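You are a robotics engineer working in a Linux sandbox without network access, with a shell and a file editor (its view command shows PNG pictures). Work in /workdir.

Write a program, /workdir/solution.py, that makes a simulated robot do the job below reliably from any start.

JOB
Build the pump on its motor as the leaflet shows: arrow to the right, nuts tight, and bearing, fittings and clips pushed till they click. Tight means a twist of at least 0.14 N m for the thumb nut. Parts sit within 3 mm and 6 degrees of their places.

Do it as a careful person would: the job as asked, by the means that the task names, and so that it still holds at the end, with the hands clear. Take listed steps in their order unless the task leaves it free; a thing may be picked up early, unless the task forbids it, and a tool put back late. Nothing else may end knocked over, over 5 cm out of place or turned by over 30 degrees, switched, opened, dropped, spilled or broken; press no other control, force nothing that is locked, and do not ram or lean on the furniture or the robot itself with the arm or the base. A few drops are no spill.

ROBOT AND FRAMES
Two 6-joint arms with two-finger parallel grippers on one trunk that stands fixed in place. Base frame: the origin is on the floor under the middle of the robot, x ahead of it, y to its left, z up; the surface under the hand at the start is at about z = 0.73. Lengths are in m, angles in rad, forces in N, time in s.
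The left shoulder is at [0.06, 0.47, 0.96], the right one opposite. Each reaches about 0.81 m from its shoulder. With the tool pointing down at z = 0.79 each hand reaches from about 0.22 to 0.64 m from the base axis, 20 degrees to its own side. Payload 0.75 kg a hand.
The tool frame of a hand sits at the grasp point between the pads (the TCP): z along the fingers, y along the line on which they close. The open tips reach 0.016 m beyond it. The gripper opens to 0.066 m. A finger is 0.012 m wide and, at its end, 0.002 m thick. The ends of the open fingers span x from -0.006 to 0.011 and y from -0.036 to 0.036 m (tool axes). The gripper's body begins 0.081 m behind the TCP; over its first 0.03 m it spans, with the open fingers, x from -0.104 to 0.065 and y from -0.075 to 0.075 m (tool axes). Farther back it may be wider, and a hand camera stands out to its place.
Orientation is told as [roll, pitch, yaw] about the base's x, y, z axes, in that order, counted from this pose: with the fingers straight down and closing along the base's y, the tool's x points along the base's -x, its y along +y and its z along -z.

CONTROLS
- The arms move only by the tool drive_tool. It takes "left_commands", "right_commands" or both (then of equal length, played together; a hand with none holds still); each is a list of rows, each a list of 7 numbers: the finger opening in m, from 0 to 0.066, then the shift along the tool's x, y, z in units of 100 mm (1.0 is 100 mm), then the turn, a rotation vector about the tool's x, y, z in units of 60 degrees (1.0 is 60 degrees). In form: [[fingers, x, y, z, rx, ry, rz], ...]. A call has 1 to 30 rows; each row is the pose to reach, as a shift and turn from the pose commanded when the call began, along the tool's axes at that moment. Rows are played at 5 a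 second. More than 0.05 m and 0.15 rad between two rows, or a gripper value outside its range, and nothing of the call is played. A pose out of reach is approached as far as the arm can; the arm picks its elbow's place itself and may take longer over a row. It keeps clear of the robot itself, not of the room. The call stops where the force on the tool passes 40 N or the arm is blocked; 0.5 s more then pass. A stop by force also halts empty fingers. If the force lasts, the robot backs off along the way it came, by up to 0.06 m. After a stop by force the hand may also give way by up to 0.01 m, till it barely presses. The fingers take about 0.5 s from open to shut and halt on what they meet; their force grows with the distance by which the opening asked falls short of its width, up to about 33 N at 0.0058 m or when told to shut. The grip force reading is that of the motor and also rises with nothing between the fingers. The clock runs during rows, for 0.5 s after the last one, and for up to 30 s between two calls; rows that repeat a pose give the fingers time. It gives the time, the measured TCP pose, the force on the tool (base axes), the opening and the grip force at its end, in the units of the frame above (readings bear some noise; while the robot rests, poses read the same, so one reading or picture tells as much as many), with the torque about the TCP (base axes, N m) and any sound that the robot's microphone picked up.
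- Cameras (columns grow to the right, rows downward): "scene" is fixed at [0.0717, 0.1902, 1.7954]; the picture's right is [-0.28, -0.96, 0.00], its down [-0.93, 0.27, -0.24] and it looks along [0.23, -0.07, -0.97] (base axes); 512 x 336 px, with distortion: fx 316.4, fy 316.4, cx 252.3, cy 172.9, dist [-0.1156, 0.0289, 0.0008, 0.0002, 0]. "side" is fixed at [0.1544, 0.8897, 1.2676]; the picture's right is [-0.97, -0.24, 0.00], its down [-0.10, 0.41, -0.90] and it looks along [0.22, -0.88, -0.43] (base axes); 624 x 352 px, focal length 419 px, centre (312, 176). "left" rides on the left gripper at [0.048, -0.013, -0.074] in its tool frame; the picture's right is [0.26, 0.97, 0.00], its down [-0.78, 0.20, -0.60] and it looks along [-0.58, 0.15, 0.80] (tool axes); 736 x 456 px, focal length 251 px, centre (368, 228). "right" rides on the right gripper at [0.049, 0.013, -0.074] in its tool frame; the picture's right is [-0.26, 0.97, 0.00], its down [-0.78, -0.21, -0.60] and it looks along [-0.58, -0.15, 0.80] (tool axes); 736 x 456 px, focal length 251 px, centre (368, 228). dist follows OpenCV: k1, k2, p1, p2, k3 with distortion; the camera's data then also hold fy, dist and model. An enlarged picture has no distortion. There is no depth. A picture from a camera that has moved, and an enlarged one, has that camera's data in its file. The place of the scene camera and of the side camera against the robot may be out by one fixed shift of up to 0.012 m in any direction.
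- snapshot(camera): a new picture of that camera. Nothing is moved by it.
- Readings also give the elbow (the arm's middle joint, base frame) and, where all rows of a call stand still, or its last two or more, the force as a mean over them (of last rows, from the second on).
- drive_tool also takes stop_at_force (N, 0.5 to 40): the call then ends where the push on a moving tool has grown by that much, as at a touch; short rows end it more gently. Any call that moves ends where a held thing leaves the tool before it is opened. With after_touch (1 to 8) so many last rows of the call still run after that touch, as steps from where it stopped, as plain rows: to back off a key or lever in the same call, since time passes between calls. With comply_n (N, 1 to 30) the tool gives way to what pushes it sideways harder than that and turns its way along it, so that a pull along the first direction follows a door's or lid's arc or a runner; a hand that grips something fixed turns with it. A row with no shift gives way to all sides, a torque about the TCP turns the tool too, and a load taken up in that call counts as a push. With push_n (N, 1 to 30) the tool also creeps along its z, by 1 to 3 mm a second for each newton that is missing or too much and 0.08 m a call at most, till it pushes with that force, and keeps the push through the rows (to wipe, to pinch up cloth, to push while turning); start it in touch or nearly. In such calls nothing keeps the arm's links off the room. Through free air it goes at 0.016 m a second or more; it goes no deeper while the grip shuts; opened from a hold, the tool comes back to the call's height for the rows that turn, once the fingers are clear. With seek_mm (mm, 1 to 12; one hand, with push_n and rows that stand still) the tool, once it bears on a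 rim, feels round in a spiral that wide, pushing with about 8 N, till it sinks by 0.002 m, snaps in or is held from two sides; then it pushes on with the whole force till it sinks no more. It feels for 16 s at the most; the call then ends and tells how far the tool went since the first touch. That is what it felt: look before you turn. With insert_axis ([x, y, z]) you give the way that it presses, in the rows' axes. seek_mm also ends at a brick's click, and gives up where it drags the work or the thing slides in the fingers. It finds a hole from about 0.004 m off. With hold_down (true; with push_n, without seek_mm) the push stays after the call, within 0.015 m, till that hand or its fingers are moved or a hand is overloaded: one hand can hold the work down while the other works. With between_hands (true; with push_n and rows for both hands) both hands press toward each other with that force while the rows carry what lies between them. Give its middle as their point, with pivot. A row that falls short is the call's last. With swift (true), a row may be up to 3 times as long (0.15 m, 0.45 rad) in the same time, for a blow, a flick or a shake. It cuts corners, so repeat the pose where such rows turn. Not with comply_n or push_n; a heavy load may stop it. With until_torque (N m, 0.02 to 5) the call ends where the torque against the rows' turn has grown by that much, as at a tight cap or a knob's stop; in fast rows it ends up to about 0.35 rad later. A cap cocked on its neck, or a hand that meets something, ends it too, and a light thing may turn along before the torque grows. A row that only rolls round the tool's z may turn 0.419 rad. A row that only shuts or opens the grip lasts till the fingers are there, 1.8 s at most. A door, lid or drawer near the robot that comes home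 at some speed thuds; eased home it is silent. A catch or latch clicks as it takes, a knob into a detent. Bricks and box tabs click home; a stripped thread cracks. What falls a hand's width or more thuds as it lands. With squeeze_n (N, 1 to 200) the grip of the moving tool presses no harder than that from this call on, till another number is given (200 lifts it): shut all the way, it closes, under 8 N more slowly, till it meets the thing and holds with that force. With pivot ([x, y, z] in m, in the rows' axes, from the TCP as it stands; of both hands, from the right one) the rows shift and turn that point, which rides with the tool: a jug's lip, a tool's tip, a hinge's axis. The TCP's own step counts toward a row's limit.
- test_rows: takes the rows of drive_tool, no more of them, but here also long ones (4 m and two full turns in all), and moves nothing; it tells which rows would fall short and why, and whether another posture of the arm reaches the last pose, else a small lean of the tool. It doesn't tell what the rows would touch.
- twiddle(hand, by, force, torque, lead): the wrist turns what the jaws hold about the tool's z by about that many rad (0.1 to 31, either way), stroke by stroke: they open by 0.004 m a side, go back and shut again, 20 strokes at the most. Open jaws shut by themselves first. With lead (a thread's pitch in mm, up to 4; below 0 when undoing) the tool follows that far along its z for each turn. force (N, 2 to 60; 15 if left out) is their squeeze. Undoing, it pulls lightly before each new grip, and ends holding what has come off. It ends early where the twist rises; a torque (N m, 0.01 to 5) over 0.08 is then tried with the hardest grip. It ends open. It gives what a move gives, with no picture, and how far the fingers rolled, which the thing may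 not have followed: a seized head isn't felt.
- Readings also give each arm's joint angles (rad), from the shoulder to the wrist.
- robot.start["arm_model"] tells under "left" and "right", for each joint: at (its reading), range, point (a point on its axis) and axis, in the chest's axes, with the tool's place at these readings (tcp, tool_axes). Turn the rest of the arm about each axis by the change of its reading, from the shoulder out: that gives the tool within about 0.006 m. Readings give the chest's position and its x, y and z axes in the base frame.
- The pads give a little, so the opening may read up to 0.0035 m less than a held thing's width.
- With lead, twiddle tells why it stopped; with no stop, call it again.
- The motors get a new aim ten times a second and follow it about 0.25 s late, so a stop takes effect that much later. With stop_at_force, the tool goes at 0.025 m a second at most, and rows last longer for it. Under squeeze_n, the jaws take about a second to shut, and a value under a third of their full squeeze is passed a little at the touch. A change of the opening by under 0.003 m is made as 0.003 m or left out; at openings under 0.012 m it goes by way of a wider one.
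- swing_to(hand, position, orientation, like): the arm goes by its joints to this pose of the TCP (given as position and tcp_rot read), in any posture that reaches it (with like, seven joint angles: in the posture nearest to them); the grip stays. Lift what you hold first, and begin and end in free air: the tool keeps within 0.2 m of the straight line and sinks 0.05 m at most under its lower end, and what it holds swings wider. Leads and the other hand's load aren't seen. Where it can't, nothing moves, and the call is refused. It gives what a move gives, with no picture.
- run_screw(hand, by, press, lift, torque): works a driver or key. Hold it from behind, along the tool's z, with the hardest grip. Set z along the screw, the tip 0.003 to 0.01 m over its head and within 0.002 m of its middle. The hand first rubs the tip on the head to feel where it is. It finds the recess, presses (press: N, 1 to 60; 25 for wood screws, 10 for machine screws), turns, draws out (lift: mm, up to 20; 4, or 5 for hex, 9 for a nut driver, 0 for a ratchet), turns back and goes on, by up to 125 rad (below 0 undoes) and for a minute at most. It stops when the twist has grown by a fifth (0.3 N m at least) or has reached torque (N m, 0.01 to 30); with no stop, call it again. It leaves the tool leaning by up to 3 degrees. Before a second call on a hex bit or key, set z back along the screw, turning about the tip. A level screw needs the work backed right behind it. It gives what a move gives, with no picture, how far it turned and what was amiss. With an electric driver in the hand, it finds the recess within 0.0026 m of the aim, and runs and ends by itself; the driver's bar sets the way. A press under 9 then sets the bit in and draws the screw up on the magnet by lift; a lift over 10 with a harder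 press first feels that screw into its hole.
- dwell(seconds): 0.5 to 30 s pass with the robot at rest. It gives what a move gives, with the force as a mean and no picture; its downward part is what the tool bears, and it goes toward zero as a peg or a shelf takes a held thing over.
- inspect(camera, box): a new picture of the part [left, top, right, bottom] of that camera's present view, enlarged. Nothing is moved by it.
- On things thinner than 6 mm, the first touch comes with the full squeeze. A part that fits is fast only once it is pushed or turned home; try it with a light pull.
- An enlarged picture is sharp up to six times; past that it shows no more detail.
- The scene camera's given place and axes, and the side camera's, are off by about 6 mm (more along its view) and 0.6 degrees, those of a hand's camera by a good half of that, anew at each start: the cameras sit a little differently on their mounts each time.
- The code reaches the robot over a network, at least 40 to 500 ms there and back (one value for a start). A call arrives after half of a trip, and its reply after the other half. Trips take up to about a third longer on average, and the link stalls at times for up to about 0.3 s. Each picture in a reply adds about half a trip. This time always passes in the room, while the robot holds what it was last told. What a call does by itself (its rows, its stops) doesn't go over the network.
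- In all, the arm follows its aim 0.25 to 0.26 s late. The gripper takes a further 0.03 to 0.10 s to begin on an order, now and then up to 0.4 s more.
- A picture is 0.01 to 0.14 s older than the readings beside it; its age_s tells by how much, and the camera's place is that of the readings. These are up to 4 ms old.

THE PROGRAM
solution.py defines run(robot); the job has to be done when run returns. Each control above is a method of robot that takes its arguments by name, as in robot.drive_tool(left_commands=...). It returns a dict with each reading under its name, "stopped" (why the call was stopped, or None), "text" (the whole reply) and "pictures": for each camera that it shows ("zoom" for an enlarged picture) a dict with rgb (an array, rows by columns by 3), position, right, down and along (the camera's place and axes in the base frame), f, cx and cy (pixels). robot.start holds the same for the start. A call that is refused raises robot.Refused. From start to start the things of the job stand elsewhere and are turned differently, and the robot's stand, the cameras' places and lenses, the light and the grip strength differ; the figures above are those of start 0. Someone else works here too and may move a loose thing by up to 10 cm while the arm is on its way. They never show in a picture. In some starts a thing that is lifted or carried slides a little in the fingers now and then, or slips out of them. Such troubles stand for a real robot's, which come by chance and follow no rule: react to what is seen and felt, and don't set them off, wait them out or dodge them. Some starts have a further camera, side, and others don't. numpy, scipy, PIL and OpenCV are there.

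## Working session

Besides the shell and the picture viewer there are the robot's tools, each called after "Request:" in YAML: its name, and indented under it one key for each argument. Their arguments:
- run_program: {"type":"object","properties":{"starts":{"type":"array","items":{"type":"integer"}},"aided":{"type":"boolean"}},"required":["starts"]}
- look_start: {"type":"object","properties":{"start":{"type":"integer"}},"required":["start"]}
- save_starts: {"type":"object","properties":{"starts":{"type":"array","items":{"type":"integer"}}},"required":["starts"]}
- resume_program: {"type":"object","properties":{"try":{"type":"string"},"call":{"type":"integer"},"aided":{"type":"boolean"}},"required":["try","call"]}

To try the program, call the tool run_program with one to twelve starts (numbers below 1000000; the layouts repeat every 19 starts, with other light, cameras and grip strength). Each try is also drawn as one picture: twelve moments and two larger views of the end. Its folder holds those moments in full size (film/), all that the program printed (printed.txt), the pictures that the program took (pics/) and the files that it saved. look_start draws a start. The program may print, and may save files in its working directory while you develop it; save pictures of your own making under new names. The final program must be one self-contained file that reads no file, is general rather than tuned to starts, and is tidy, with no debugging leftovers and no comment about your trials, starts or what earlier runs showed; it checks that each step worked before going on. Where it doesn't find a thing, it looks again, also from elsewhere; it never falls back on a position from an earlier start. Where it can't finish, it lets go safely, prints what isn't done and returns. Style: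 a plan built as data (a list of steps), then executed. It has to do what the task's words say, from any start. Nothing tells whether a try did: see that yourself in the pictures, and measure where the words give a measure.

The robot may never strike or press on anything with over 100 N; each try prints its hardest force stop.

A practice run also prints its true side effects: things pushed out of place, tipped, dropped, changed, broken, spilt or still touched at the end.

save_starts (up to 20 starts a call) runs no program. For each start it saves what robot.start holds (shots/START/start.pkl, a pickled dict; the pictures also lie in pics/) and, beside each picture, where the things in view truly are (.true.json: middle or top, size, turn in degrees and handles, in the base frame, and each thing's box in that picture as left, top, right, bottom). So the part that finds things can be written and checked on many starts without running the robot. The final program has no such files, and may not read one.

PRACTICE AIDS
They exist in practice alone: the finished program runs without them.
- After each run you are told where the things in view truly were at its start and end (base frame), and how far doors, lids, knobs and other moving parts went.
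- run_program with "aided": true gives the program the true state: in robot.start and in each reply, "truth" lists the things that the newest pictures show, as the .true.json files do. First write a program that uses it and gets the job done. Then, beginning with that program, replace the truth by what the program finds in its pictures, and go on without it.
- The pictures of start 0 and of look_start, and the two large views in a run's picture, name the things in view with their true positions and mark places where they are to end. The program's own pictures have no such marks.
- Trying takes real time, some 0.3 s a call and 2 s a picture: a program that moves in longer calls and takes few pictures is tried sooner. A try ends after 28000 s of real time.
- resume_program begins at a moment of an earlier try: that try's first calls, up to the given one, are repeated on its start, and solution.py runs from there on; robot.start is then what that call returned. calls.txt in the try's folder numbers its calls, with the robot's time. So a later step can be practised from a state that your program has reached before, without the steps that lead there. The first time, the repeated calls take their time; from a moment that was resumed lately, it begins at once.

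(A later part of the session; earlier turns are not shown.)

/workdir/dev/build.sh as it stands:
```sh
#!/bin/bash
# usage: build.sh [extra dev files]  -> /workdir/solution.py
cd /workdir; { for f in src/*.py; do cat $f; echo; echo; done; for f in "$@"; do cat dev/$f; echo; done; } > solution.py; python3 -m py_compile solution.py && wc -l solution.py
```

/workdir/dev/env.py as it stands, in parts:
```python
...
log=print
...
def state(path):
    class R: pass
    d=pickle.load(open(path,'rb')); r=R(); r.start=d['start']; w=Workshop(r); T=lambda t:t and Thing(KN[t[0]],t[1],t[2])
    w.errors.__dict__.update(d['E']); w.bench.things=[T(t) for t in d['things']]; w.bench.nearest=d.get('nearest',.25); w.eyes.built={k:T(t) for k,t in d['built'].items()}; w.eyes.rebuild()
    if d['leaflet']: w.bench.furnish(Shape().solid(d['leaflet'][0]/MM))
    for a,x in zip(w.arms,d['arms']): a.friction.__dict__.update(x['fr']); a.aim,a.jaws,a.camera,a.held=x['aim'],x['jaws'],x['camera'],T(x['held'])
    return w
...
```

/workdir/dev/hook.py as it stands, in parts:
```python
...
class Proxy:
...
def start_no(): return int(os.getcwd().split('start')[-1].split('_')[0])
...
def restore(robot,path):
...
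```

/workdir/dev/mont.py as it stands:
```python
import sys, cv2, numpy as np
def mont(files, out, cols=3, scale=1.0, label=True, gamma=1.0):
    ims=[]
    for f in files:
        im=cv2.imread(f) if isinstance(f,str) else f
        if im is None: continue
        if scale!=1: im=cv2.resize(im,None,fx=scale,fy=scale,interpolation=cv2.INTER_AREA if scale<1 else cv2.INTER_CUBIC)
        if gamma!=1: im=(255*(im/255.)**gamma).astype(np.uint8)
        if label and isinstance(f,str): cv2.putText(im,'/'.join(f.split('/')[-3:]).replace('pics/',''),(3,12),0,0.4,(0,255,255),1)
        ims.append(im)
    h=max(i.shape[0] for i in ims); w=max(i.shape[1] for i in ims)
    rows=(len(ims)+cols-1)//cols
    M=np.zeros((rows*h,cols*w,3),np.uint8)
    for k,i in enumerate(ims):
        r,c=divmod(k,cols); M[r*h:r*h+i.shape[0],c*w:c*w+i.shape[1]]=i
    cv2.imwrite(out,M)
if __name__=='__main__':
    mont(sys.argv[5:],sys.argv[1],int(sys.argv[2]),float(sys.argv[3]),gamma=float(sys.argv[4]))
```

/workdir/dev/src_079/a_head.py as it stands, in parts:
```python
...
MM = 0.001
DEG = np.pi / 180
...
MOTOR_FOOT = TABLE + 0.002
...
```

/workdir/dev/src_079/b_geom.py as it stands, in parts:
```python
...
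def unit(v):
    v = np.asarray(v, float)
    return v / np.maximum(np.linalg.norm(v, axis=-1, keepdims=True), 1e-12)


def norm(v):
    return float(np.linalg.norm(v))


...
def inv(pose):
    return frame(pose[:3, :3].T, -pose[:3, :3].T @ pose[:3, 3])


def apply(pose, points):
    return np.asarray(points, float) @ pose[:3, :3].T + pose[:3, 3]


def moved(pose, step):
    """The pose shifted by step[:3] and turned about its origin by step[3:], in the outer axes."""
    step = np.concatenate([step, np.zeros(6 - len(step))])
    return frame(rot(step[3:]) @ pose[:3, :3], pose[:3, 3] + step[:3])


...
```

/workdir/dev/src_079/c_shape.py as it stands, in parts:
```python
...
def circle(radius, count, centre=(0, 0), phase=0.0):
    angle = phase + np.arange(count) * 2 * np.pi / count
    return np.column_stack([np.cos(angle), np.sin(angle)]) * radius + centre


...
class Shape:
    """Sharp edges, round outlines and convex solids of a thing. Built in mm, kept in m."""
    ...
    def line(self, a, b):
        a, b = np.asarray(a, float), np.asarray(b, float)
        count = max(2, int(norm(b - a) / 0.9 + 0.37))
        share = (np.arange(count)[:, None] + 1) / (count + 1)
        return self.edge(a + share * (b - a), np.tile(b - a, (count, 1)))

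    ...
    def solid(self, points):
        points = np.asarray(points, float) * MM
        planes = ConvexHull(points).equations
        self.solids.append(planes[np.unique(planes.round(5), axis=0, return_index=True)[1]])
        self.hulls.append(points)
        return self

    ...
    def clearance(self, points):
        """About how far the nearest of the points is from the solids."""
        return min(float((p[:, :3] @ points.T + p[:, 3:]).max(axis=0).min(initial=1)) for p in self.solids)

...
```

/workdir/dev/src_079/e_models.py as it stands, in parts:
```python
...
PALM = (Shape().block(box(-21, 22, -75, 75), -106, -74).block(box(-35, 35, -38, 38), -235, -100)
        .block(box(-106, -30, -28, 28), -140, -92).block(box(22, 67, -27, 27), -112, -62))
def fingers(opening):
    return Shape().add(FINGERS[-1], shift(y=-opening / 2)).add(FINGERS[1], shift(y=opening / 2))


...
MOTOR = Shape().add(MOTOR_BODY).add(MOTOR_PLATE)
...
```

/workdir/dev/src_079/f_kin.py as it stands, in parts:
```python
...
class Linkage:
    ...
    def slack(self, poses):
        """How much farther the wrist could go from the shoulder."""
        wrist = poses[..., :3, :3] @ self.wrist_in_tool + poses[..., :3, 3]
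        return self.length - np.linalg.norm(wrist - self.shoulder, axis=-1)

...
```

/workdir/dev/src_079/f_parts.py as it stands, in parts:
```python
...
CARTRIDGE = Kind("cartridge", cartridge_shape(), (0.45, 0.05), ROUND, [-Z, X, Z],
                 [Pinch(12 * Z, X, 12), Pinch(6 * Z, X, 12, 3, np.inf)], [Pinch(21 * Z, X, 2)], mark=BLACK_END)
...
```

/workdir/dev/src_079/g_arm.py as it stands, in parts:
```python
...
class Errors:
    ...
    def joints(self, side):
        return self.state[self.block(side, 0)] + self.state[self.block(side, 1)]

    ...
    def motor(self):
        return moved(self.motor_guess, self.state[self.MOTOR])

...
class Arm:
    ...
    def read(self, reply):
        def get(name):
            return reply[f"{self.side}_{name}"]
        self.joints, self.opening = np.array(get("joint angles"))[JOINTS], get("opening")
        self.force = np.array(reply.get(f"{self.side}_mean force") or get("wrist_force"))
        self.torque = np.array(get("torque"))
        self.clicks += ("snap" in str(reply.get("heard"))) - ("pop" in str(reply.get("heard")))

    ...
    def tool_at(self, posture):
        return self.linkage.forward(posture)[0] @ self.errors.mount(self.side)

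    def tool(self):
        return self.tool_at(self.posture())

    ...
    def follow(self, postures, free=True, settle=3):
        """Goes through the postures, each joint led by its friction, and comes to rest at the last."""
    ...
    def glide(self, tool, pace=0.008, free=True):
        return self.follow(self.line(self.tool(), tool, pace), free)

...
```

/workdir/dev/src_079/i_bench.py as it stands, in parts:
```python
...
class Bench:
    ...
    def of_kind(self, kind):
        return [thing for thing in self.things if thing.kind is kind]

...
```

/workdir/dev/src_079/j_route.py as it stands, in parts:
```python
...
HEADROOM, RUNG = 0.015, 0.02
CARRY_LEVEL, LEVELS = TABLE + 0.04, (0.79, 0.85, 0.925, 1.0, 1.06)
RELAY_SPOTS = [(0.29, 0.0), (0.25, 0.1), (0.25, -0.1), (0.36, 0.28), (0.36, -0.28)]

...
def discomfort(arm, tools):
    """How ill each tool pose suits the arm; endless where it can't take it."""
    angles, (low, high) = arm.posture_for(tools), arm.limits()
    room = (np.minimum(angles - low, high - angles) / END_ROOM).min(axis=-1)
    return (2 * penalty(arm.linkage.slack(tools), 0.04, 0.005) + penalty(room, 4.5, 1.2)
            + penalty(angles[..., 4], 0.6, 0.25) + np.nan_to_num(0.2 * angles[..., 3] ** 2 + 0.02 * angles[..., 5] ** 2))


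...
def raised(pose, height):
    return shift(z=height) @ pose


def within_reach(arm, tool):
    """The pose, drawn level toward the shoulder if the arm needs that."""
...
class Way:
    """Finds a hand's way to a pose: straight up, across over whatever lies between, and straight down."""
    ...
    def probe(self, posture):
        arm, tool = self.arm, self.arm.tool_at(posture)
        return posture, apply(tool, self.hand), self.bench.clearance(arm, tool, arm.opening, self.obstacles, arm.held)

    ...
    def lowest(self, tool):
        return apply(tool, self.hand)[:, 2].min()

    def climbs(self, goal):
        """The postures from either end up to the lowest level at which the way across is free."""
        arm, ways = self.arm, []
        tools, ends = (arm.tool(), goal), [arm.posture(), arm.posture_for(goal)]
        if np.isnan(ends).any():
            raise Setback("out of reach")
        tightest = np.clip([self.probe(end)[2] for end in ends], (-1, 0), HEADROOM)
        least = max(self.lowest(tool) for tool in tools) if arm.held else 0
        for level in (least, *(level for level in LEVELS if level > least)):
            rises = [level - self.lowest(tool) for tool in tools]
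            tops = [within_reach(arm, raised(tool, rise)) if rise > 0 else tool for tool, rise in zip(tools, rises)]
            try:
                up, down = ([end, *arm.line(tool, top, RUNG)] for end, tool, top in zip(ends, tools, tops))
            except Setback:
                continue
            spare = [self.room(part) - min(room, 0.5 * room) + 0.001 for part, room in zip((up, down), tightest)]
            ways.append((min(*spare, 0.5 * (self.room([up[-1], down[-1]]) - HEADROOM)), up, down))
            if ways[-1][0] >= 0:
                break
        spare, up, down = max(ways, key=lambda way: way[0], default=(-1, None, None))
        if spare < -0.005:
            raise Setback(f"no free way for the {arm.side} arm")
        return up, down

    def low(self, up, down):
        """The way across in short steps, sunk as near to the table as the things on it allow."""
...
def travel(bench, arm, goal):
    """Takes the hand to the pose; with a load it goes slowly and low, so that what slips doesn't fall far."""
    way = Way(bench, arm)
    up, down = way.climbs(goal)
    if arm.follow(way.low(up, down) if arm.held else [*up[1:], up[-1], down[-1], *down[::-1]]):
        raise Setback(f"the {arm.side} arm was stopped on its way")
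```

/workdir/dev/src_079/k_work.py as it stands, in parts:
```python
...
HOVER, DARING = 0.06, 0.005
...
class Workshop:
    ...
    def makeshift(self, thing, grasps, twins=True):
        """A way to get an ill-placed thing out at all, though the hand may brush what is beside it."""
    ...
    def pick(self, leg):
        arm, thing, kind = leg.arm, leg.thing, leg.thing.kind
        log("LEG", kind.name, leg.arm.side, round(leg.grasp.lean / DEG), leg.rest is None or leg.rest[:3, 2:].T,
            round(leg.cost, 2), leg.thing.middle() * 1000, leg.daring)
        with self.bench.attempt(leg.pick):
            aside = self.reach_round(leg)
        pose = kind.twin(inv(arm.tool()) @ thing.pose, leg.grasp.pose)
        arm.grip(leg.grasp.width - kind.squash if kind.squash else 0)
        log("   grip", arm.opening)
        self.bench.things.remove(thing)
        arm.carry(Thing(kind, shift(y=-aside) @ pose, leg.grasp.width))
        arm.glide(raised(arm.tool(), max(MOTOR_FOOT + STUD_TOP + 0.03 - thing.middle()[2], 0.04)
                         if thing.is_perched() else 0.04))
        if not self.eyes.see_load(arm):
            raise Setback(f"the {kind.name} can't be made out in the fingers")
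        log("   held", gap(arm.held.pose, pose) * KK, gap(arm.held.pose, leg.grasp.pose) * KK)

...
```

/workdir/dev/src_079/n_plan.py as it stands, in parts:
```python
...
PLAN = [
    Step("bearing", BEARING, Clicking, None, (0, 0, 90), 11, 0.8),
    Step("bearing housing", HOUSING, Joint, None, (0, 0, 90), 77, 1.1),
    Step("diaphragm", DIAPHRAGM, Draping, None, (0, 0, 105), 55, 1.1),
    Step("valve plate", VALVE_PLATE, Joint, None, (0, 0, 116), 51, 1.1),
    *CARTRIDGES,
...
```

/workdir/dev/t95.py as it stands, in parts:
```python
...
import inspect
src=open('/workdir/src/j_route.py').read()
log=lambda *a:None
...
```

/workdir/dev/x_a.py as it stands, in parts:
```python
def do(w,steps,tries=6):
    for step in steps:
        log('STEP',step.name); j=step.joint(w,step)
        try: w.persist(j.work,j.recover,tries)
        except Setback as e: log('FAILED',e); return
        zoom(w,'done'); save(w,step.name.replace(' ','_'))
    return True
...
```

View /workdir/dev/m.png

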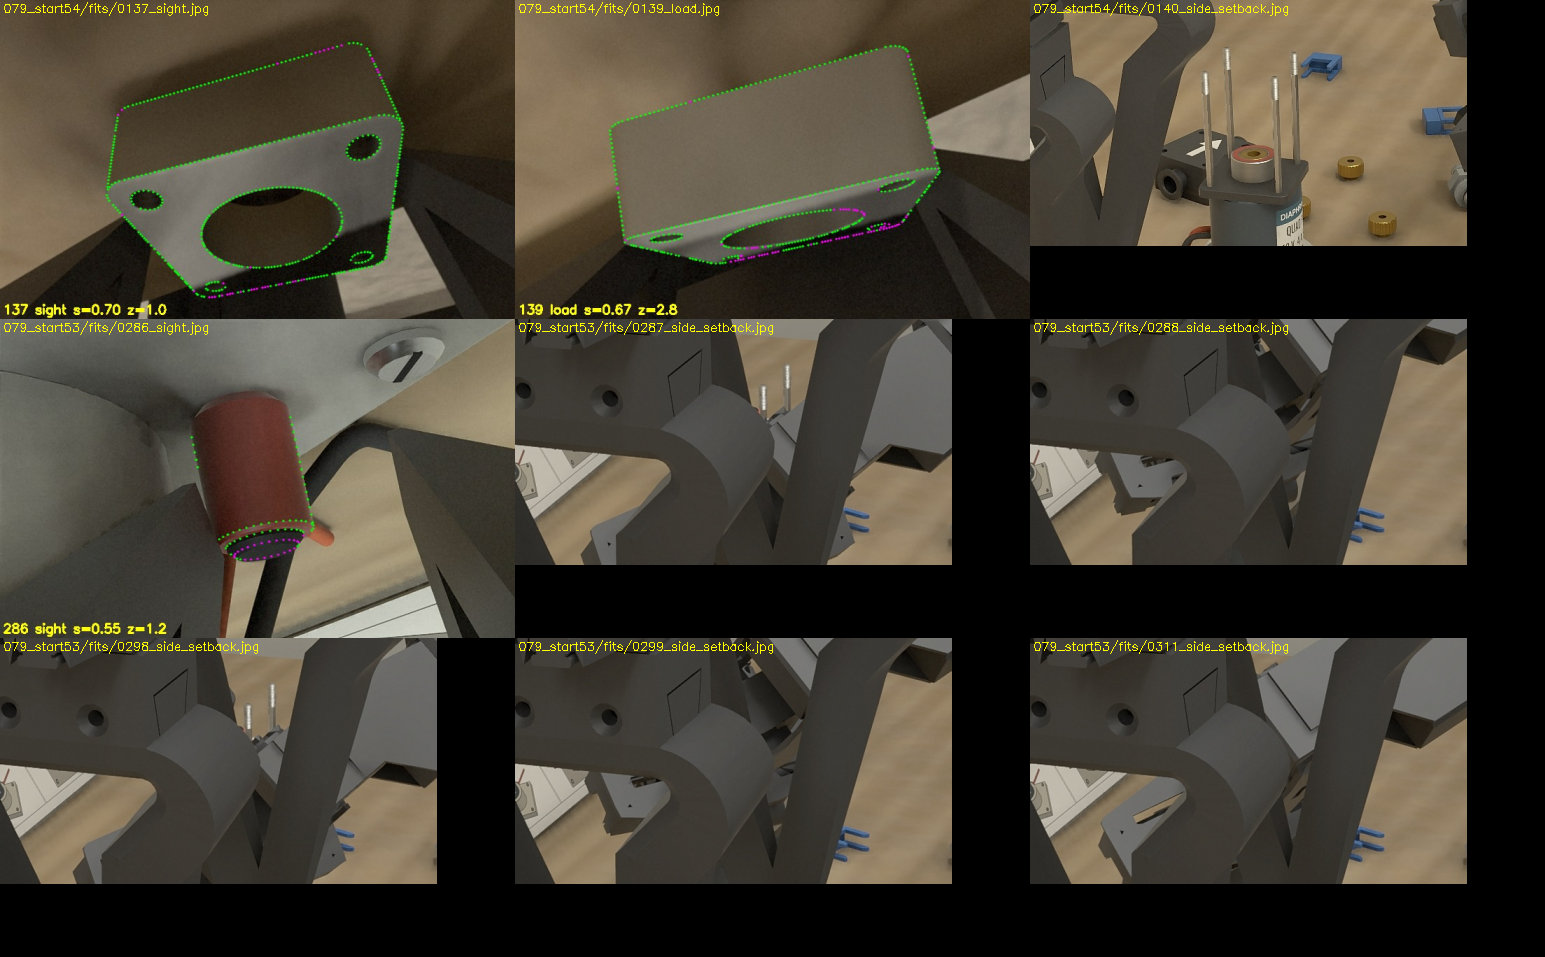

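```bash
cd /workdir; cat dev/env.py; cat > dev/t100.py <<'E'
exec(open('/workdir/dev/env.py').read())
w=state('/workdir/runs/079_start53/state_setback1.pkl'); w=w[0] if isinstance(w,tuple) else w
arm=w.arms[1]; print(arm.joints, arm.aim, arm.tool().round(3), arm.opening)
E
python3 dev/t100.py; sed -n 438,444p runs/079_start53/calls.txt
```

```text
import glob,sys,pickle,os,json,time
for _f in sorted(glob.glob('/workdir/src/*.py')):
    exec(compile(open(_f).read(),_f,'exec'),globals())
np.set_printoptions(precision=3,suppress=True,linewidth=170)
sys.path.insert(0,'/workdir/dev')
from mont import mont
def draw(view,items,gamma=0.7,blockers=None):
    im=(255*(view.rgb[:,:,::-1]/255.)**gamma).astype(np.uint8).copy()
    for shape,pose in items:
        t=Trace(shape,pose,view,blockers).search(3)
        if not len(t.points): continue
        m,w=t.misses(pose,1.5)
        for p,ww in zip(t.pixels,w):
            cv2.circle(im,(int(p[0]*16),int(p[1]*16)),20,(0,255,0) if ww>0.3 else (255,0,255),-1,cv2.LINE_AA,4)
    return im
def loadlog(n):
    d=glob.glob(f'/workdir/runs/{n:03d}_*')[0]
    return pickle.load(open(d+'/log.pkl','rb'))
def zooms(log): return [r['pictures']['zoom'] for n,k,r in log if n=='inspect']
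def fitparams(build,params,free,views,poses,cov,iters=4,reach=(12,8,5,3,3),blockers=None,sig=2.0):
    """joint fit of shape parameters and one pose per view"""
    params=dict(params); p0=dict(params); pri=list(poses); poses=list(poses); hold=np.linalg.inv(cov)
    for R in reach:
        sh=build(**params); alts=[build(**{**params,k:params[k]+1e-3}) for k in free]
        n=len(free); N=n+6*len(views)
        data=[]
        for v,P in zip(views,poses):
            t=Trace(sh,P,v,blockers,spacing=3).search(R); eye=apply(inv(P),v.pose[:3,3])
            base=sh.outline(eye)[0]
            D=np.array([(a.outline(eye)[0][t.index]-t.points)/1e-3 if len(a.outline(eye)[0])==len(base) else 0*t.points for a in alts]).reshape(n,len(t.index),3)
            data.append((t,t.points.copy(),D))
        dp=np.zeros(n)
        for scale in np.geomspace(.6*R,max(.25*R,.8),6):
            H=np.zeros((N,N)); g=np.zeros(N); H[:n,:n]+=np.eye(n)/sig**2; g[:n]+=np.array([p0[k]-params[k] for k in free]-dp)/sig**2
            for i,(t,pts,D) in enumerate(data):
                t.points=pts+np.tensordot(dp,D,1); P=poses[i]
                m,w=t.misses(P,scale); J=t.jacobian(P); Jp=np.einsum('ij,kij->ik',J[:,:3]@P[:3,:3],D)
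                A=np.zeros((len(m),N)); A[:,:n]=Jp; A[:,n+6*i:n+6*i+6]=J
                H+=(A.T*w)@A/scale**2; g+=(A.T*w)@m/scale**2
                s=slice(n+6*i,n+6*i+6); H[s,s]+=hold; g[s]+=hold@gap(pri[i],P)
            d=np.linalg.solve(H,g); dp+=d[:n]
            poses=[moved(P,d[n+6*i:n+6*i+6]) for i,P in enumerate(poses)]
        for k,x in zip(free,dp): params[k]+=x
    sd=np.sqrt(np.diag(np.linalg.inv(H))[:n])
    print(', '.join(f'{k}={params[k]:.2f}({s:.2f})' for k,s in zip(free,sd)))
    return params,poses
def fitgen(items,p,free,sig,reach=(12,8,5,3,3),blockers=None,verbose=True):
    """items(p)->[(shape,pose,view)]; numeric fit of the named parameters"""
    p=dict(p); p0=dict(p); s=np.array([sig.get(k,2.) if isinstance(sig,dict) else sig for k in free])
    for R in reach:
        base=items(p); alts=[items({**p,k:p[k]+1e-3}) for k in free]; data=[]
        for i,(sh,P,v) in enumerate(base):
            t=Trace(sh,P,v,blockers,spacing=3).search(R)
            if not len(t.points): continue
            J=np.zeros((len(t.points),len(free))); n0=len(sh.outline(apply(inv(P),v.pose[:3,3]))[0])
            for j,a in enumerate(alts):
                sh2,P2,v2=a[i]; o=sh2.outline(apply(inv(P2),v2.pose[:3,3]))[0]
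                if len(o)==n0: J[:,j]=((v2.project(apply(P2,o[t.index]))[0]-t.pixels)*t.normals).sum(1)/1e-3
            data.append((t,P,J,t.offsets.copy()))
        dp=np.zeros(len(free))
        for scale in np.geomspace(.6*R,max(.25*R,.8),7):
            H=np.diag(1/s**2); g=(np.array([p0[k]-p[k] for k in free])-dp)/s**2; W=[]
            for t,P,J,o in data:
                t.offsets=o-(J@dp)[:,None]; m,w=t.misses(P,scale); H=H+(J.T*w)@J/scale**2; g=g+(J.T*w)@m/scale**2; W.append(w.mean())
            dp+=np.linalg.solve(H,g)
        for k,x in zip(free,dp): p[k]+=x
    sd=np.sqrt(np.diag(np.linalg.inv(H)))
    if verbose: print(', '.join(f'{k}={p[k]:.2f}({x:.2f})' for k,x in zip(free,sd)),'| support',np.round(W,2))
    return p
def P6(p,n): return frame(rot(np.array([p[n+k] for k in 'abc'])*DEG),np.array([p[n+k] for k in 'xyz'])*MM)
def scatter(xs,ys,title='',size=(310,230),cols=None,lines=False):
    im=np.full((size[1],size[0],3),255,np.uint8); xs=np.asarray(xs,float); ys=np.asarray(ys,float)
    x0,x1,y0,y1=xs.min(),xs.max()+1e-9,ys.min(),ys.max()+1e-9
    P=lambda x,y:(int(10+(x-x0)/(x1-x0)*(size[0]-20)),int(size[1]-10-(y-y0)/(y1-y0)*(size[1]-35)))
    cv2.line(im,P(0,y0),P(0,y1),(200,200,200)); cv2.line(im,P(x0,0),P(x1,0),(200,200,200))
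    for k,(x,y) in enumerate(zip(xs,ys)):
        cv2.circle(im,P(x,y),2,cols[k] if cols is not None else (0,0,0),-1)
        if lines and k: cv2.line(im,P(xs[k-1],ys[k-1]),P(x,y),(150,150,150))
    cv2.putText(im,f'{title} x[{x0:.1f},{x1:.1f}] y[{y0:.1f},{y1:.1f}]',(3,12),0,.38,(0,0,180),1); cv2.rectangle(im,(0,0),size,(0,0,0))
    return im
def note(*a): pass
def keep_scan(*a): pass
log=print
def bends(*a): pass
def tr(*a): return []
KK=np.array([1000]*3+[57.3]*3)
def unpack(p):
    v=object.__new__(View); v.__dict__.update(rgb=cv2.imdecode(p[0],1),f=p[1],centre=p[2],pose=p[3],size=np.array([736,456]),cache={}); return v
def truth(s):
    out={}
    for f in glob.glob(f'/workdir/shots/{s%19}/pics/*.true.json'):
        for t in json.load(open(f))['things']: out[(t['name'],tuple(t['centre']))]=t
    return list(out.values())
def pic(run,n):
    f=glob.glob(f'/workdir/runs/{run}/pics/{n:03d}_*.png')[0]; d=json.load(open(f[:-3]+'json')); d['rgb']=cv2.imread(f)[:,:,::-1].copy()
    return d
KN={k.name:k for k in KINDS}
def trace_move(*a): pass
def state(path):
    class R: pass
    d=pickle.load(open(path,'rb')); r=R(); r.start=d['start']; w=Workshop(r); T=lambda t:t and Thing(KN[t[0]],t[1],t[2])
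    w.errors.__dict__.update(d['E']); w.bench.things=[T(t) for t in d['things']]; w.bench.nearest=d.get('nearest',.25); w.eyes.built={k:T(t) for k,t in d['built'].items()}; w.eyes.rebuild()
    if d['leaflet']: w.bench.furnish(Shape().solid(d['leaflet'][0]/MM))
    for a,x in zip(w.arms,d['arms']): a.friction.__dict__.update(x['fr']); a.aim,a.jaws,a.camera,a.held=x['aim'],x['jaws'],x['camera'],T(x['held'])
    return w
def on_pump(w,run,n,shape=None):
    """view posed in the motor frame"""
    v=View(pic(run,n)); M=w.errors.motor()
    f=locate(shape or w.eyes.pump,[v],[moved(M,(0,0,0,*t)) for t in tilts(4*DEG)],spread(.03,5*DEG),.04,tries=6)
    return v.placed(inv(f.pose)@v.pose),f.support
def setback(w,e): print('SETBACK',e)
_th={}
def picfor(run,n):
    """number of the picture behind fit n"""
    small=lambda im:cv2.resize(im,(46,28),interpolation=cv2.INTER_AREA).astype(np.float32)
    cache=f'/workdir/runs/{run}/thumbs.pkl'
    if run not in _th:
        if os.path.exists(cache): _th[run]=pickle.load(open(cache,'rb'))
        else:
            _th[run]={int(os.path.basename(f).split('_')[0]):small(255*(cv2.imread(f)/255.)**.7) for f in glob.glob(f'/workdir/runs/{run}/pics/*.png') if 'scene' not in f and 'side' not in f}
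            pickle.dump(_th[run],open(cache,'wb'))
    t=small(cv2.imread(glob.glob(f'/workdir/runs/{run}/fits/{n:04d}_*')[0]))
    return min(_th[run],key=lambda k:np.median(np.abs(_th[run][k]-t))+.2*np.abs(_th[run][k]-t).mean())
[ 0.656 -0.084  1.525 -0.002  1.719  0.653] [ 0.875  1.073  0.968 -0.996  1.251  2.001] [[-0.997 -0.003 -0.075  0.314]
 [-0.006  0.999  0.046 -0.268]
 [ 0.075  0.047 -0.996  1.105]
 [ 0.     0.     0.     1.   ]] 0.0661
438 646.5 s inspect
439 648.2 s drive_tool
440 648.3 s inspect
441 648.6 s inspect
442 662.3 s drive_tool
443 662.4 s inspect
444 678.9 s drive_tool
```

```bash
cd /workdir; sed -i "s/    for a,x in zip(w.arms,d\['arms'\]): a.friction.__dict__.update(x\['fr'\]); a.aim,a.jaws,a.camera,a.held=x\['aim'\],x\['jaws'\],x\['camera'\],T(x\['held'\])/&; a.joints=a.aim-a.friction.offset(a.aim); a.opening=a.held.width if a.held else a.jaws/" dev/env.py; cat > dev/t100.py <<'E'
exec(open('/workdir/dev/env.py').read())
w=state('/workdir/runs/079_start53/state_setback1.pkl')
arm=w.arms[1]; print(arm.joints, arm.tool().round(3), arm.opening, w.errors.motor()[:3,3], arm.linkage.slack(arm.tool()))
th=w.bench.of_kind(CARTRIDGE)[0]
leg=w.makeshift(th,CARTRIDGE.makeshifts); print(leg.pick.round(3),leg.grasp.lean/DEG)
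way=Way(w.bench,arm); up,down=way.climbs(within_reach(arm,raised(leg.pick,HOVER)))
M=w.errors.motor()
def detail(q):
    tool=arm.tool_at(q); ob=way.obstacles; local=apply(inv(tool),ob)
    wrist=apply(tool,arm.linkage.wrist_in_tool); along=unit(arm.linkage.shoulder-wrist); off=ob-wrist; off-=np.maximum(off@along,0)[:,None]*along
    d=[Shape().solid(h/MM).clearance(local) for h in PALM.hulls]
    return (tool[:3,3]*1000).round(),np.round(np.array([fingers(arm.opening).clearance(local),*d,np.linalg.norm(off,axis=1).min()-.045,way.probe(q)[2]])*1000,1)
for q in [*up,*down[::-1]]: print(q.round(2),*detail(q))
print('stop',*detail(np.array([ 0.89 , 0.98 , 0.99, -0.92,  1.32 , 1.83])+w.errors.joints('right')))
print('stop3',*detail(np.array([ 0.89, 1.09,  0.86 ,-0.92,  1.46,  1.7 ])+w.errors.joints('right')))
E
python3 dev/t100.py
```

```text
[ 0.884  1.098  0.984 -0.991  1.243  2.005] [[-0.483  0.683  0.548  0.537]
 [ 0.45   0.73  -0.514 -0.154]
 [-0.751 -0.001 -0.66   0.765]
 [ 0.     0.     0.     1.   ]] 0.022 [ 0.508 -0.199  0.732] 0.04547237115814262
[[-0.482  0.683  0.549  0.534]
 [ 0.45   0.73  -0.514 -0.157]
 [-0.752  0.    -0.659  0.764]
 [ 0.     0.     0.     1.   ]] 48.75
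[ 0.85  1.1   0.98 -0.9   1.26  1.98] [ 537. -154.  765.] [-3.7  9.9 16.5 11.8 23.6 79.8 -3.7]
[ 0.85  1.06  0.99 -0.9   1.28  1.96] [ 537. -154.  785.] [-1.3 10.1 20.2 20.4 27.5 82.  -1.3]
[ 0.85  1.02  1.   -0.89  1.3   1.93] [ 537. -154.  804.] [-1.6 13.3 21.3 20.4 23.7 86.6 -1.6]
[ 0.85  0.98  1.01 -0.88  1.32  1.91] [ 537. -154.  824.] [-2.2 13.4 34.2 26.2 24.  93.2 -2.2]
[ 0.85  0.95  1.01 -0.88  1.34  1.88] [ 537. -154.  843.] [ -1.9  21.2  47.2  39.2  27.1 101.6  -1.9]
[ 0.85  0.91  1.   -0.87  1.37  1.85] [ 537. -154.  863.] [ -1.9  34.1  60.1  52.1  27.2 111.5  -1.9]
[ 0.85  0.89  0.98 -0.86  1.4   1.82] [ 537. -154.  882.] [  1.8  47.   73.   65.   35.  122.5   1.8]
[ 0.85  0.86  0.96 -0.86  1.42  1.78] [ 537. -154.  902.] [  3.2  59.9  85.9  77.9  47.9 134.4   3.2]
[ 0.85  0.84  0.94 -0.85  1.46  1.75] [ 537. -154.  921.] [  8.6  72.8  98.8  90.8  60.8 146.7   8.6]
[ 0.85  0.82  0.91 -0.85  1.49  1.71] [ 537. -154.  941.] [ 22.8  85.7 111.7 103.7  73.7 159.4  22.8]
[ 0.85  0.8   0.94 -0.85  1.48  1.72] [ 534. -157.  941.] [ 22.9  85.5 111.5 103.5  73.5 159.9  22.9]
[ 0.85  0.82  0.98 -0.86  1.44  1.76] [ 534. -157.  922.] [  7.2  72.7  98.7  90.7  60.7 147.2   7.2]
[ 0.85  0.84  1.   -0.86  1.41  1.8 ] [ 534. -157.  902.] [ -0.5  59.9  85.9  77.9  47.9 134.8  -0.5]
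[ 0.85  0.87  1.02 -0.87  1.38  1.83] [ 534. -157.  883.] [ -0.7  47.   73.   65.   35.  123.   -0.7]
[ 0.85  0.9   1.03 -0.87  1.36  1.86] [ 534. -157.  863.] [ -2.5  34.2  60.2  52.2  26.9 111.9  -2.5]
[ 0.85  0.93  1.04 -0.88  1.33  1.89] [ 534. -157.  844.] [ -3.9  21.4  47.4  39.4  26.8 102.   -3.9]
[ 0.85  0.96  1.04 -0.89  1.31  1.92] [ 534. -157.  824.] [-4.  13.2 34.5 26.5 23.5 93.5 -4. ]
stop [ 530. -148.  823.] [ 2.  16.7 40.  32.  27.4 98.4  2. ]
stop3 [ 525. -159.  804.] [-3.7 15.4 31.7 28.4 26.5 89.5 -3.7]
```

```bash
cd /workdir; for s in 57 59 61; do echo == $s; grep -B7 -A1 "don't find the thumb" runs/079_start$s/out.txt | cut -c1-230 | head -20; done; echo; grep -h TIGHT runs/079_start6[12]/out.txt | cut -c1-200
```

```text
== 57
[1048 2159s] sight 532 s=0.59 z=1.8 n=830 [457.81   1.6  732.74]
[1050 2162s] sight 533 s=0.61 z=1.9 n=660 [457.52   0.88 733.32]
[1052 2167s]    twist 0.53 -0.002 [2.4 2.4 0.2] [([0.482, 0.022, 0.897], 142.0, 0), ([0.482, -0.022, 0.901], 130.0, 0), ([0.438, -0.022, 0.897], -101.0, 0), ([0.438, 0.022, 0.897], 148.0, 0)]
[1053 2169s]    twist 0.62 -0.043 [ 1.2 -0.6  0.5] [([0.482, 0.022, 0.897], 142.0, 0), ([0.482, -0.022, 0.901], 94.0, 0), ([0.438, -0.022, 0.897], -101.0, 0), ([0.438, 0.022, 0.897], 148.0, 0)]
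[1056 2173s] sight 534 s=0.61 z=1.7 n=703 [456.58   1.23 732.16]
[1058 2175s] sight 535 s=0.60 z=1.8 n=605 [457.79   0.47 732.5 ]
[1060 2177s] sight 536 s=0.59 z=2.8 n=600 [458.67   1.47 733.13]
[1062 2179s] SETBACK the fingers don't find the thumb nut 4
[1063 2179s] zoom 537 setback
--
[1250 2564s] zoom 586 done
[1250 2564s] SAVED thumb_nut_1 call 1250 clock None
[1250 2564s] STEP thumb nut 2
[1250 2566s]    STROKES right 24.000000000000004 24
[1254 2574s] sight 587 s=0.51 z=1.1 n=1073 [456.68   0.46 732.19]
[1256 2577s] sight 588 s=0.50 z=1.8 n=997 [456.04   0.63 732.48]
[1258 2579s] sight 589 s=0.47 z=1.9 n=868 [456.46   0.91 733.14]
[1260 2584s] SETBACK the fingers don't find the thumb nut 2
[1261 2585s] zoom 590 setback
== 59
[917 2110s]    twist 0.76 0.026 [-3.1  2.4 -0.4] [([0.438, 0.128, 0.897], -93.0, 0), ([0.438, 0.172, 0.897], -121.0, 0), ([0.482, 0.128, 0.901], -111.0, 0), ([0.482, 0.172, 0.897], -165.0, 0)]
[918 2113s]    twist 0.99 0.026 [-2.9  2.8  0.4] [([0.438, 0.128, 0.897], -93.0, 0), ([0.438, 0.172, 0.897], -121.0, 0), ([0.482, 0.128, 0.901], 165.0, 0), ([0.482, 0.172, 0.897], -165.0, 0)]
[919 2116s]    twist 1.23 0.044 [-0.6  0.9  3.2] [([0.438, 0.128, 0.897], -93.0, 0), ([0.438, 0.172, 0.897], -121.0, 0), ([0.482, 0.128, 0.901], 80.0, 0), ([0.482, 0.172, 0.897], -165.0, 0)]
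[920 2119s]    twist 1.44 0.045 [ 2.  -1.9 -0.1] [([0.438, 0.128, 0.897], -93.0, 0), ([0.438, 0.172, 0.897], -121.0, 0), ([0.482, 0.128, 0.9], 3.0, 0), ([0.482, 0.172, 0.897], -165.0, 0)]
[924 2128s] sight 517 s=0.62 z=2.3 n=919 [462.18 146.53 731.45]
[926 2130s] sight 518 s=0.62 z=2.4 n=876 [461.3  146.89 731.82]
[928 2132s] sight 519 s=0.62 z=2.7 n=895 [462.92 145.93 733.27]
[930 2134s] SETBACK the fingers don't find the thumb nut 4
[931 2135s] zoom 520 setback
== 61
[616 1278s] sight 368 s=0.59 z=2.5 n=662 [514.48  -0.27 732.78]
[618 1280s] sight 369 s=0.60 z=2.9 n=661 [515.09  -0.43 732.86]
[621 1287s]    twist 2.82 -0.08 [-0.2 -2.   0.1] [([0.532, 0.022, 0.899], -5.0, 0)]
[622 1289s]    twist 2.86 0.165 [ 0.2 -2.5 -0.2] [([0.532, 0.022, 0.899], -18.0, 0)]
[625 1293s] sight 370 s=0.62 z=2.4 n=631 [513.29  -0.94 732.05]
[627 1297s] sight 371 s=0.58 z=2.3 n=648 [514.1    1.03 733.  ]
[629 1300s] sight 372 s=0.59 z=2.1 n=645 [514.94   0.01 732.95]
[631 1302s] SETBACK the fingers don't find the thumb nut 1
[632 1302s] zoom 373 setback

[725 1508s]    TIGHT [0.   0.   0.   0.   0.   0.   0.   0.   0.   0.   0.17 0.25] 6.00833333333333
[908 1896s]    TIGHT [0.   0.   0.   0.   0.   0.   0.   0.   0.   0.   0.   0.   0.   0.   0.   0.   0.   0.   0.15 0.16] 6.299999999999997
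[1089 2274s]    TIGHT [0.   0.   0.   0.   0.   0.   0.   0.   0.   0.   0.   0.   0.   0.   0.   0.   0.   0.17 0.21] 6.2027777777777775
[1306 2737s]    TIGHT [0.   0.   0.   0.   0.   0.   0.   0.   0.   0.   0.   0.   0.   0.   0.   0.   0.   0.   0.   0.   0.13 0.   0.15 0.13 0.25] 6.280555555555556
[1332 2804s]    TIGHT [0.17 0.16] 6.31111111111111
[1365 2905s]    TIGHT [0.11 0.24 0.19] 6.62222222222222
[1390 2962s]    TIGHT [0.27 0.33] 6.2333333333333325
[1467 3189s]    TIGHT [0.19 0.   0.   0.1  0.   0.16 0.1  0.28] 7.1666666666666625
[778 1571s]    TIGHT [0.   0.   0.   0.   0.   0.   0.   0.   0.   0.   0.   0.   0.   0.16 0.   0.13 0.24 0.19] 6.222222222222219
[954 2043s]    TIGHT [0.24 0.14 0.15] 7.233333333333327
[1116 2394s]    TIGHT [0.   0.   0.   0.   0.   0.   0.   0.   0.   0.   0.   0.   0.11 0.2  0.21] 6.26111111111111
[1282 2752s]    TIGHT [0.   0.   0.   0.   0.   0.   0.   0.   0.   0.   0.   0.   0.   0.24 0.15] 6.26111111111111
[1307 2818s]    TIGHT [0.17 0.2 ] 6.31111111111111
[1329 2878s]    TIGHT [0.26 0.32] 6.2333333333333325
[1351 2953s]    TIGHT [0.21 0.19] 6.3888888888888875
[1374 3019s]    TIGHT [0.25 0.22] 6.31111111111111
```

```bash
cd /workdir; a=runs/079_start57/fits; b=runs/079_start59/fits; c=runs/079_start61/fits; python3 dev/mont.py dev/m.png 3 0.7 1 $a/0534* $a/0536* $a/0589* $b/0517* $b/0519* $b/0520* $c/0370* $c/0372* $c/0373*; sed -n '/STEP thumb nut 4/,/SAVED thumb_nut_4/p' runs/079_start61/out.txt | tail -42 | grep -v sight | cut -c1-210 | sed 's/(\[0.488, [^)]*), //g'
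```

```text
[1408 3006s]    twist 6.19 0.027 [-6.1 -7.3  5.3] [([0.532, -0.022, 0.897], -166.0, 0), ([0.532, 0.022, 0.897], -54.0, 0)]
[1409 3012s]    twist 6.27 -0.094 [-18.7 -16.6   8.8] [([0.532, -0.022, 0.897], -168.0, 0), ([0.532, 0.022, 0.897], -54.0, 0)]
[1410 3020s]    ROBOT drive_tool stopped in row 5 (right hand): the held thing left the tool; the commanded pose is now the measured one []
[1410 3020s]    STOP stopped in row 5 (right hand): the held thing left the tool; the commanded pose is now the measured one [ 0.93  0.75  1.08 -0.66  0.83  1.07] [ 0.92  0.73  1.07 -0.67  0.83  1.07]
[1410 3020s]    twist 6.35 -0.005 [-1.5 -0.6  0.2] [([0.532, -0.022, 0.897], -168.0, 0), ([0.532, 0.022, 0.897], -54.0, 0)]
[1418 3044s]    ROBOT drive_tool stopped in row 5 (right hand): the held thing left the tool; the commanded pose is now the measured one []
[1418 3044s]    STOP stopped in row 5 (right hand): the held thing left the tool; the commanded pose is now the measured one [ 0.66  0.7   1.16  0.5   0.7  -0.8 ] [ 0.67  0.68  1.16  0.51  0.69 -0.8 ]
[1418 3044s]    twist 6.43 -0.013 [0.8 0.  1.1] [([0.532, -0.022, 0.897], -168.0, 0), ([0.532, 0.022, 0.897], -54.0, 0)]
[1426 3062s]    twist 6.51 0.082 [-9.5 -9.5  6.7] [([0.532, -0.022, 0.897], -169.0, 0), ([0.532, 0.022, 0.897], -54.0, 0)]
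[1427 3068s]    twist 6.58 0.102 [-22.7 -22.   11.8] [([0.532, -0.022, 0.897], -170.0, 0), ([0.532, 0.022, 0.897], -54.0, 0)]
[1434 3088s]    twist 6.66 0.037 [-6.7 -8.2  4.6] [([0.532, -0.022, 0.897], -170.0, 0), ([0.532, 0.022, 0.897], -54.0, 0)]
[1435 3094s]    twist 6.74 -0.021 [-18.8 -16.6   8.3] [([0.532, -0.022, 0.897], -170.0, 0), ([0.532, 0.022, 0.897], -54.0, 0)]
[1436 3102s]    ROBOT drive_tool stopped in row 5 (right hand): the held thing left the tool; the commanded pose is now the measured one []
[1436 3102s]    STOP stopped in row 5 (right hand): the held thing left the tool; the commanded pose is now the measured one [ 0.93  0.75  1.07 -0.67  0.83  1.08] [ 0.92  0.73  1.06 -0.68  0.84  1.09]
[1436 3102s]    twist 6.82 -0.01 [1.3 0.6 0. ] [([0.532, -0.022, 0.897], -171.0, 0), ([0.532, 0.022, 0.897], -54.0, 0)]
[1447 3126s]    twist 6.89 0.108 [-4.5 -6.5  4.2] [([0.532, -0.022, 0.897], -171.0, 0), ([0.532, 0.022, 0.897], -54.0, 0)]
[1448 3130s]    twist 6.93 0.078 [ -9.8 -10.    7.9] [([0.532, -0.022, 0.897], -172.0, 0), ([0.532, 0.022, 0.897], -54.0, 0)]
[1449 3135s]    twist 6.97 0.16 [-16.8 -15.3   9.9] [([0.532, -0.022, 0.897], -172.0, 0), ([0.532, 0.022, 0.897], -54.0, 0)]
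[1454 3149s]    twist 7.05 0.104 [-7.  -7.1  5.7] [([0.532, -0.022, 0.897], -172.0, 0), ([0.532, 0.022, 0.897], -54.0, 0)]
[1455 3153s]    twist 7.09 0.07 [-13.7 -13.5   7.9] [([0.532, -0.022, 0.897], -173.0, 0), ([0.532, 0.022, 0.897], -54.0, 0)]
[1464 3183s]    twist 7.17 0.285 [-4.9 -6.2  4.9] [([0.532, -0.022, 0.897], -173.0, 0), ([0.532, 0.022, 0.897], -54.0, 0)]
[1467 3189s]    TIGHT [0.19 0.   0.   0.1  0.   0.16 0.1  0.28] 7.1666666666666625
[1468 3190s]    CHECK thumb nut 4 [ 0.43  1.83 -0.71  0.23 -0.08  0.  ]
[1469 3191s] zoom 607 done
[1469 3191s] SAVED thumb_nut_4 call 1469 clock None
```

View /workdir/dev/m.png

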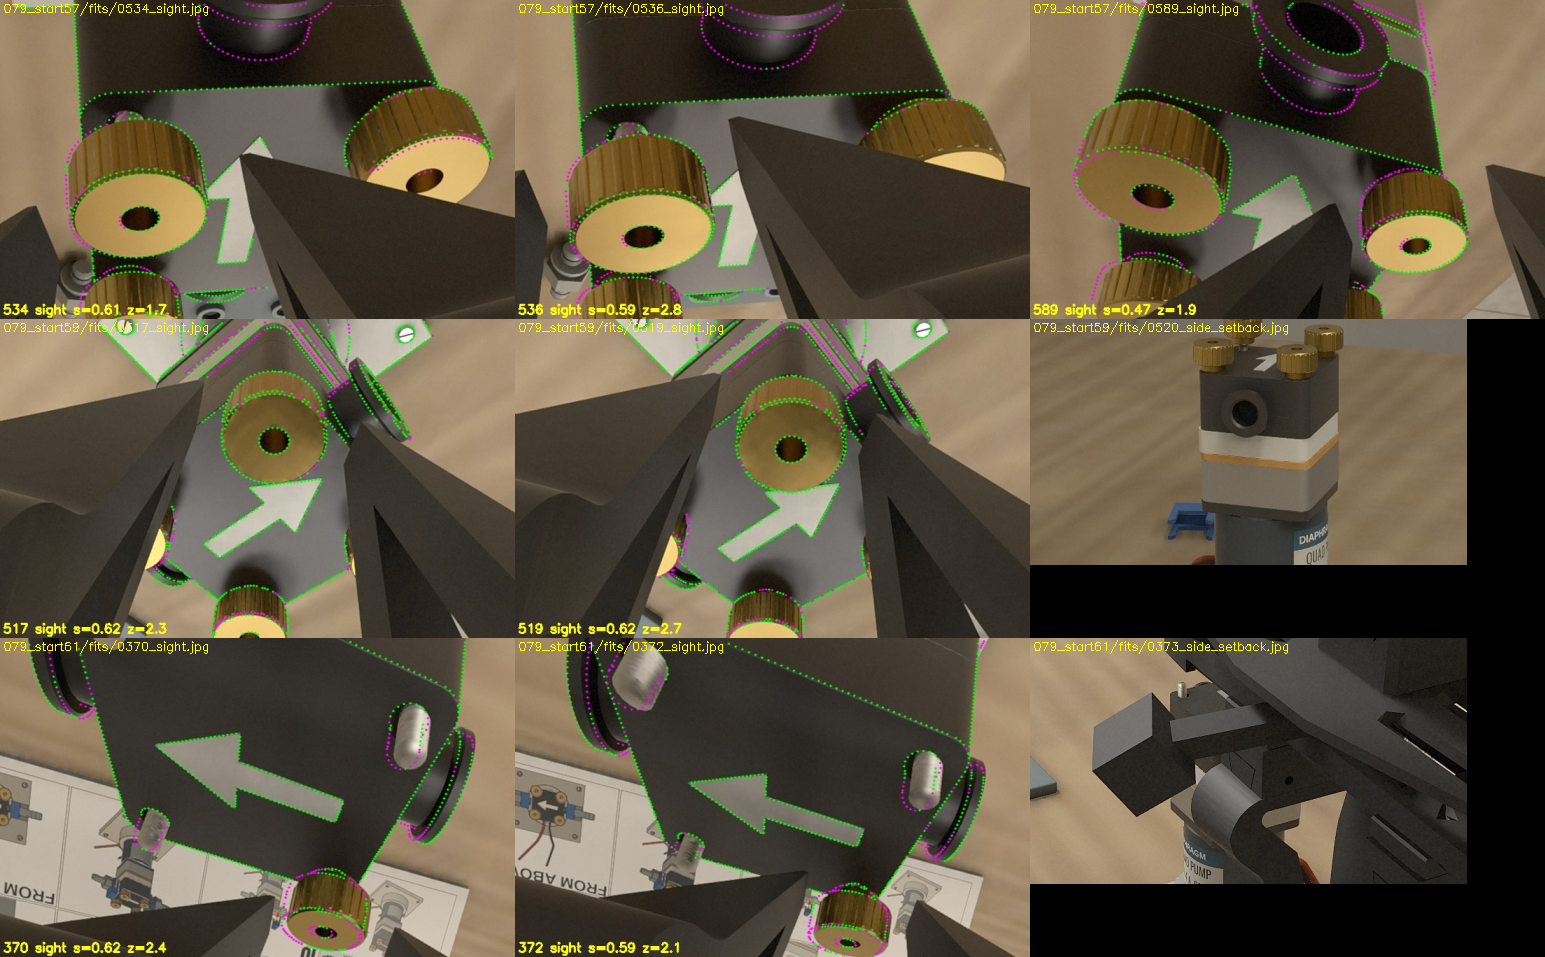

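```bash
cd /workdir; grep -n "def circle" -A5 src/*.py; PYTHONPATH=. python3 - <<'E'
from dev.ed import *
sub('src/j_route.py','''RELAY_SPOTS =''','''SIDESTEPS = [np.append(way, rise) for reach in (0, 0.015, 0.04) for way in circle(reach, 8) for rise in (0.008, 0.025)]
RELAY_SPOTS =''')
sub('src/j_route.py','''    def climbs(self, goal):
''','''    def sidestep(self, tool):
        """A step from a low pose after which the hand rises without catching under anything; None if none is needed."""
        def rooms(step):
            tools = np.array([moved(tool, offset) for offset in (step / 2, *(step + k * RUNG * Z for k in range(5)))])
            if np.isinf(discomfort(self.arm, tools[:2])).any():
                return -np.ones(len(tools))
            return np.array([self.bench.clearance(self.arm, pose, self.arm.opening, self.obstacles, self.arm.held)
                             for pose in tools])
        if self.lowest(tool) > MOTOR_FOOT + 0.085 or rooms(0.025 * Z)[1:].min() > 0:
            return None
        step = min(SIDESTEPS, key=lambda step: np.maximum(0.004 - rooms(step), 0).sum() + 0.05 * norm(step[:2]))
        log("   SIDESTEP", step, rooms(0.025 * Z) * 1000, rooms(step) * 1000)
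        return step if step[:2].any() else None

    def step_out(self):
        step = self.sidestep(self.arm.tool())
        if step is not None:
            self.arm.glide(moved(self.arm.tool(), step), 0.005, free=False)

    def climbs(self, goal):
''')
sub('src/j_route.py','''    up, down = way.climbs(goal)
    if arm.follow(way.low(up, down) if arm.held else [*up[1:], up[-1], down[-1], *down[::-1]]):
''','''    way.step_out()
    step = way.sidestep(goal)
    via = goal if step is None else moved(goal, step)
    up, down = way.climbs(via)
    postures = way.low(up, down) if arm.held else [*up[1:], up[-1], down[-1], *down[::-1]]
    if arm.follow(postures if step is None else [*postures, *arm.line(via, goal, 0.008)]):
''')
sub('src/k_work.py','''        arm.glide(raised(arm.tool(), max(MOTOR''','''        Way(self.bench, arm).step_out()
        arm.glide(raised(arm.tool(), max(MOTOR''')
E
cat > dev/t100.py <<'E'
exec(open('/workdir/dev/env.py').read())
for f in ('079_start53/state_setback1','079_start54/state_setback2'):
    w=state(f'/workdir/runs/{f}.pkl'); arm=w.arms[1]; t=time.time(); way=Way(w.bench,arm); s=way.sidestep(arm.tool()); print(s,time.time()-t)
    print(way.sidestep(raised(arm.tool(),-.034)) if arm.held else way.sidestep(raised(arm.tool(),.06)))
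E
python3 dev/t100.py
```

```text
src/c_shape.py:4:def circle(radius, count, centre=(0, 0), phase=0.0):
src/c_shape.py-5-    angle = phase + np.arange(count) * 2 * np.pi / count
src/c_shape.py-6-    return np.column_stack([np.cos(angle), np.sin(angle)]) * radius + centre
src/c_shape.py-7-
src/c_shape.py-8-
src/c_shape.py-9-def corners(half):
   SIDESTEP [0.    0.015 0.025] [-1.086 -1.13  -1.688 -2.248 -2.024 -0.583] [ 4.33  10.351  9.693  9.329  9.841 12.527]
[0.    0.015 0.025] 0.7830820083618164
   SIDESTEP [0.    0.015 0.025] [-2.003 -2.024 -0.583  1.481  5.209 14.163] [ 3.641  9.841 12.527 13.311 18.319 23.511]
[0.    0.015 0.025]
   SIDESTEP [0.04  0.    0.008] [-9.497 -9.497 -9.497 -1.318 -1.105 18.461] [10.503 15.703 20.343 27.966 30.503 30.503]
[0.04  0.    0.008] 0.6392190456390381
   SIDESTEP [0.015 0.    0.025] [ 7.961  1.301 -9.497 -9.497 -9.497 -1.105] [7.961 5.503 5.503 5.503 5.503 5.503]
[0.015 0.    0.025]
```

```bash
cd /workdir; cat > dev/x_t.py <<'E'
def run(robot):
    n=start_no()
    w,_=restore(Proxy(robot),f'/workdir/runs/079_start{n}/state_setback1.pkl')
    do(w,PLAN[1:2] if n==54 else PLAN[7:8],10)
E
dev/build.sh hook.py x_a.py x_t.py
```

```text
2648 solution.py
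```

Request:
resume_program:
  try: "079_start54"
  call: 162
  aided: true

```text
start 54: the program ran to its end; ended at 336 s after 40 calls; force stops 0; side effects: none; picture: runs/080_start54/film.png
truly, at the start (base frame, m): bearing housing middle [0.263, -0.192, 0.741], turned 71.0 degrees; pump diaphragm middle [0.554, -0.069, 0.735], turned 20.0 degrees; valve plate middle [0.456, 0.103, 0.736], turned -26.0 degrees; valve cartridge middle [0.239, -0.025, 0.739], turned 85.0 degrees; valve cartridge middle [0.315, 0.063, 0.739], turned -177.0 degrees; valve cartridge middle [0.285, -0.028, 0.739], turned 27.0 degrees; valve cartridge middle [0.419, -0.045, 0.749], turned -116.0 degrees; pump cover middle [0.502, -0.27, 0.745], turned -114.0 degrees; drive bearing middle [0.229, 0.113, 0.737], turned 173.0 degrees; thumb nut middle [0.284, -0.078, 0.737], turned 173.0 degrees; thumb nut middle [0.352, -0.214, 0.737], turned 75.0 degrees; thumb nut middle [0.419, -0.228, 0.737], turned -148.0 degrees; thumb nut middle [0.397, -0.305, 0.737], turned -162.0 degrees; port fitting middle [0.347, 0.321, 0.742], turned 99.0 degrees; port clip middle [0.344, -0.417, 0.737], turned 18.0 degrees; port fitting middle [0.304, -0.285, 0.742], turned 112.0 degrees
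truly, at the end (base frame, m): bearing housing middle [0.41, -0.099, 0.833], turned 0.0 degrees; pump diaphragm middle [0.554, -0.069, 0.735], turned 20.0 degrees; valve plate middle [0.456, 0.103, 0.736], turned -26.0 degrees; valve cartridge middle [0.239, -0.025, 0.739], turned 85.0 degrees; valve cartridge middle [0.315, 0.063, 0.739], turned -177.0 degrees; valve cartridge middle [0.285, -0.028, 0.739], turned 27.0 degrees; valve cartridge middle [0.419, -0.045, 0.749], turned -116.0 degrees; pump cover middle [0.502, -0.27, 0.745], turned -114.0 degrees; drive bearing middle [0.41, -0.1, 0.829], turned -49.0 degrees; thumb nut middle [0.284, -0.078, 0.737], turned 173.0 degrees; thumb nut middle [0.352, -0.214, 0.737], turned 75.0 degrees; thumb nut middle [0.419, -0.228, 0.737], turned -148.0 degrees; thumb nut middle [0.397, -0.305, 0.737], turned -162.0 degrees; port fitting middle [0.347, 0.321, 0.742], turned 99.0 degrees; port clip middle [0.344, -0.417, 0.737], turned 18.0 degrees; port fitting middle [0.304, -0.285, 0.742], turned 112.0 degrees
```

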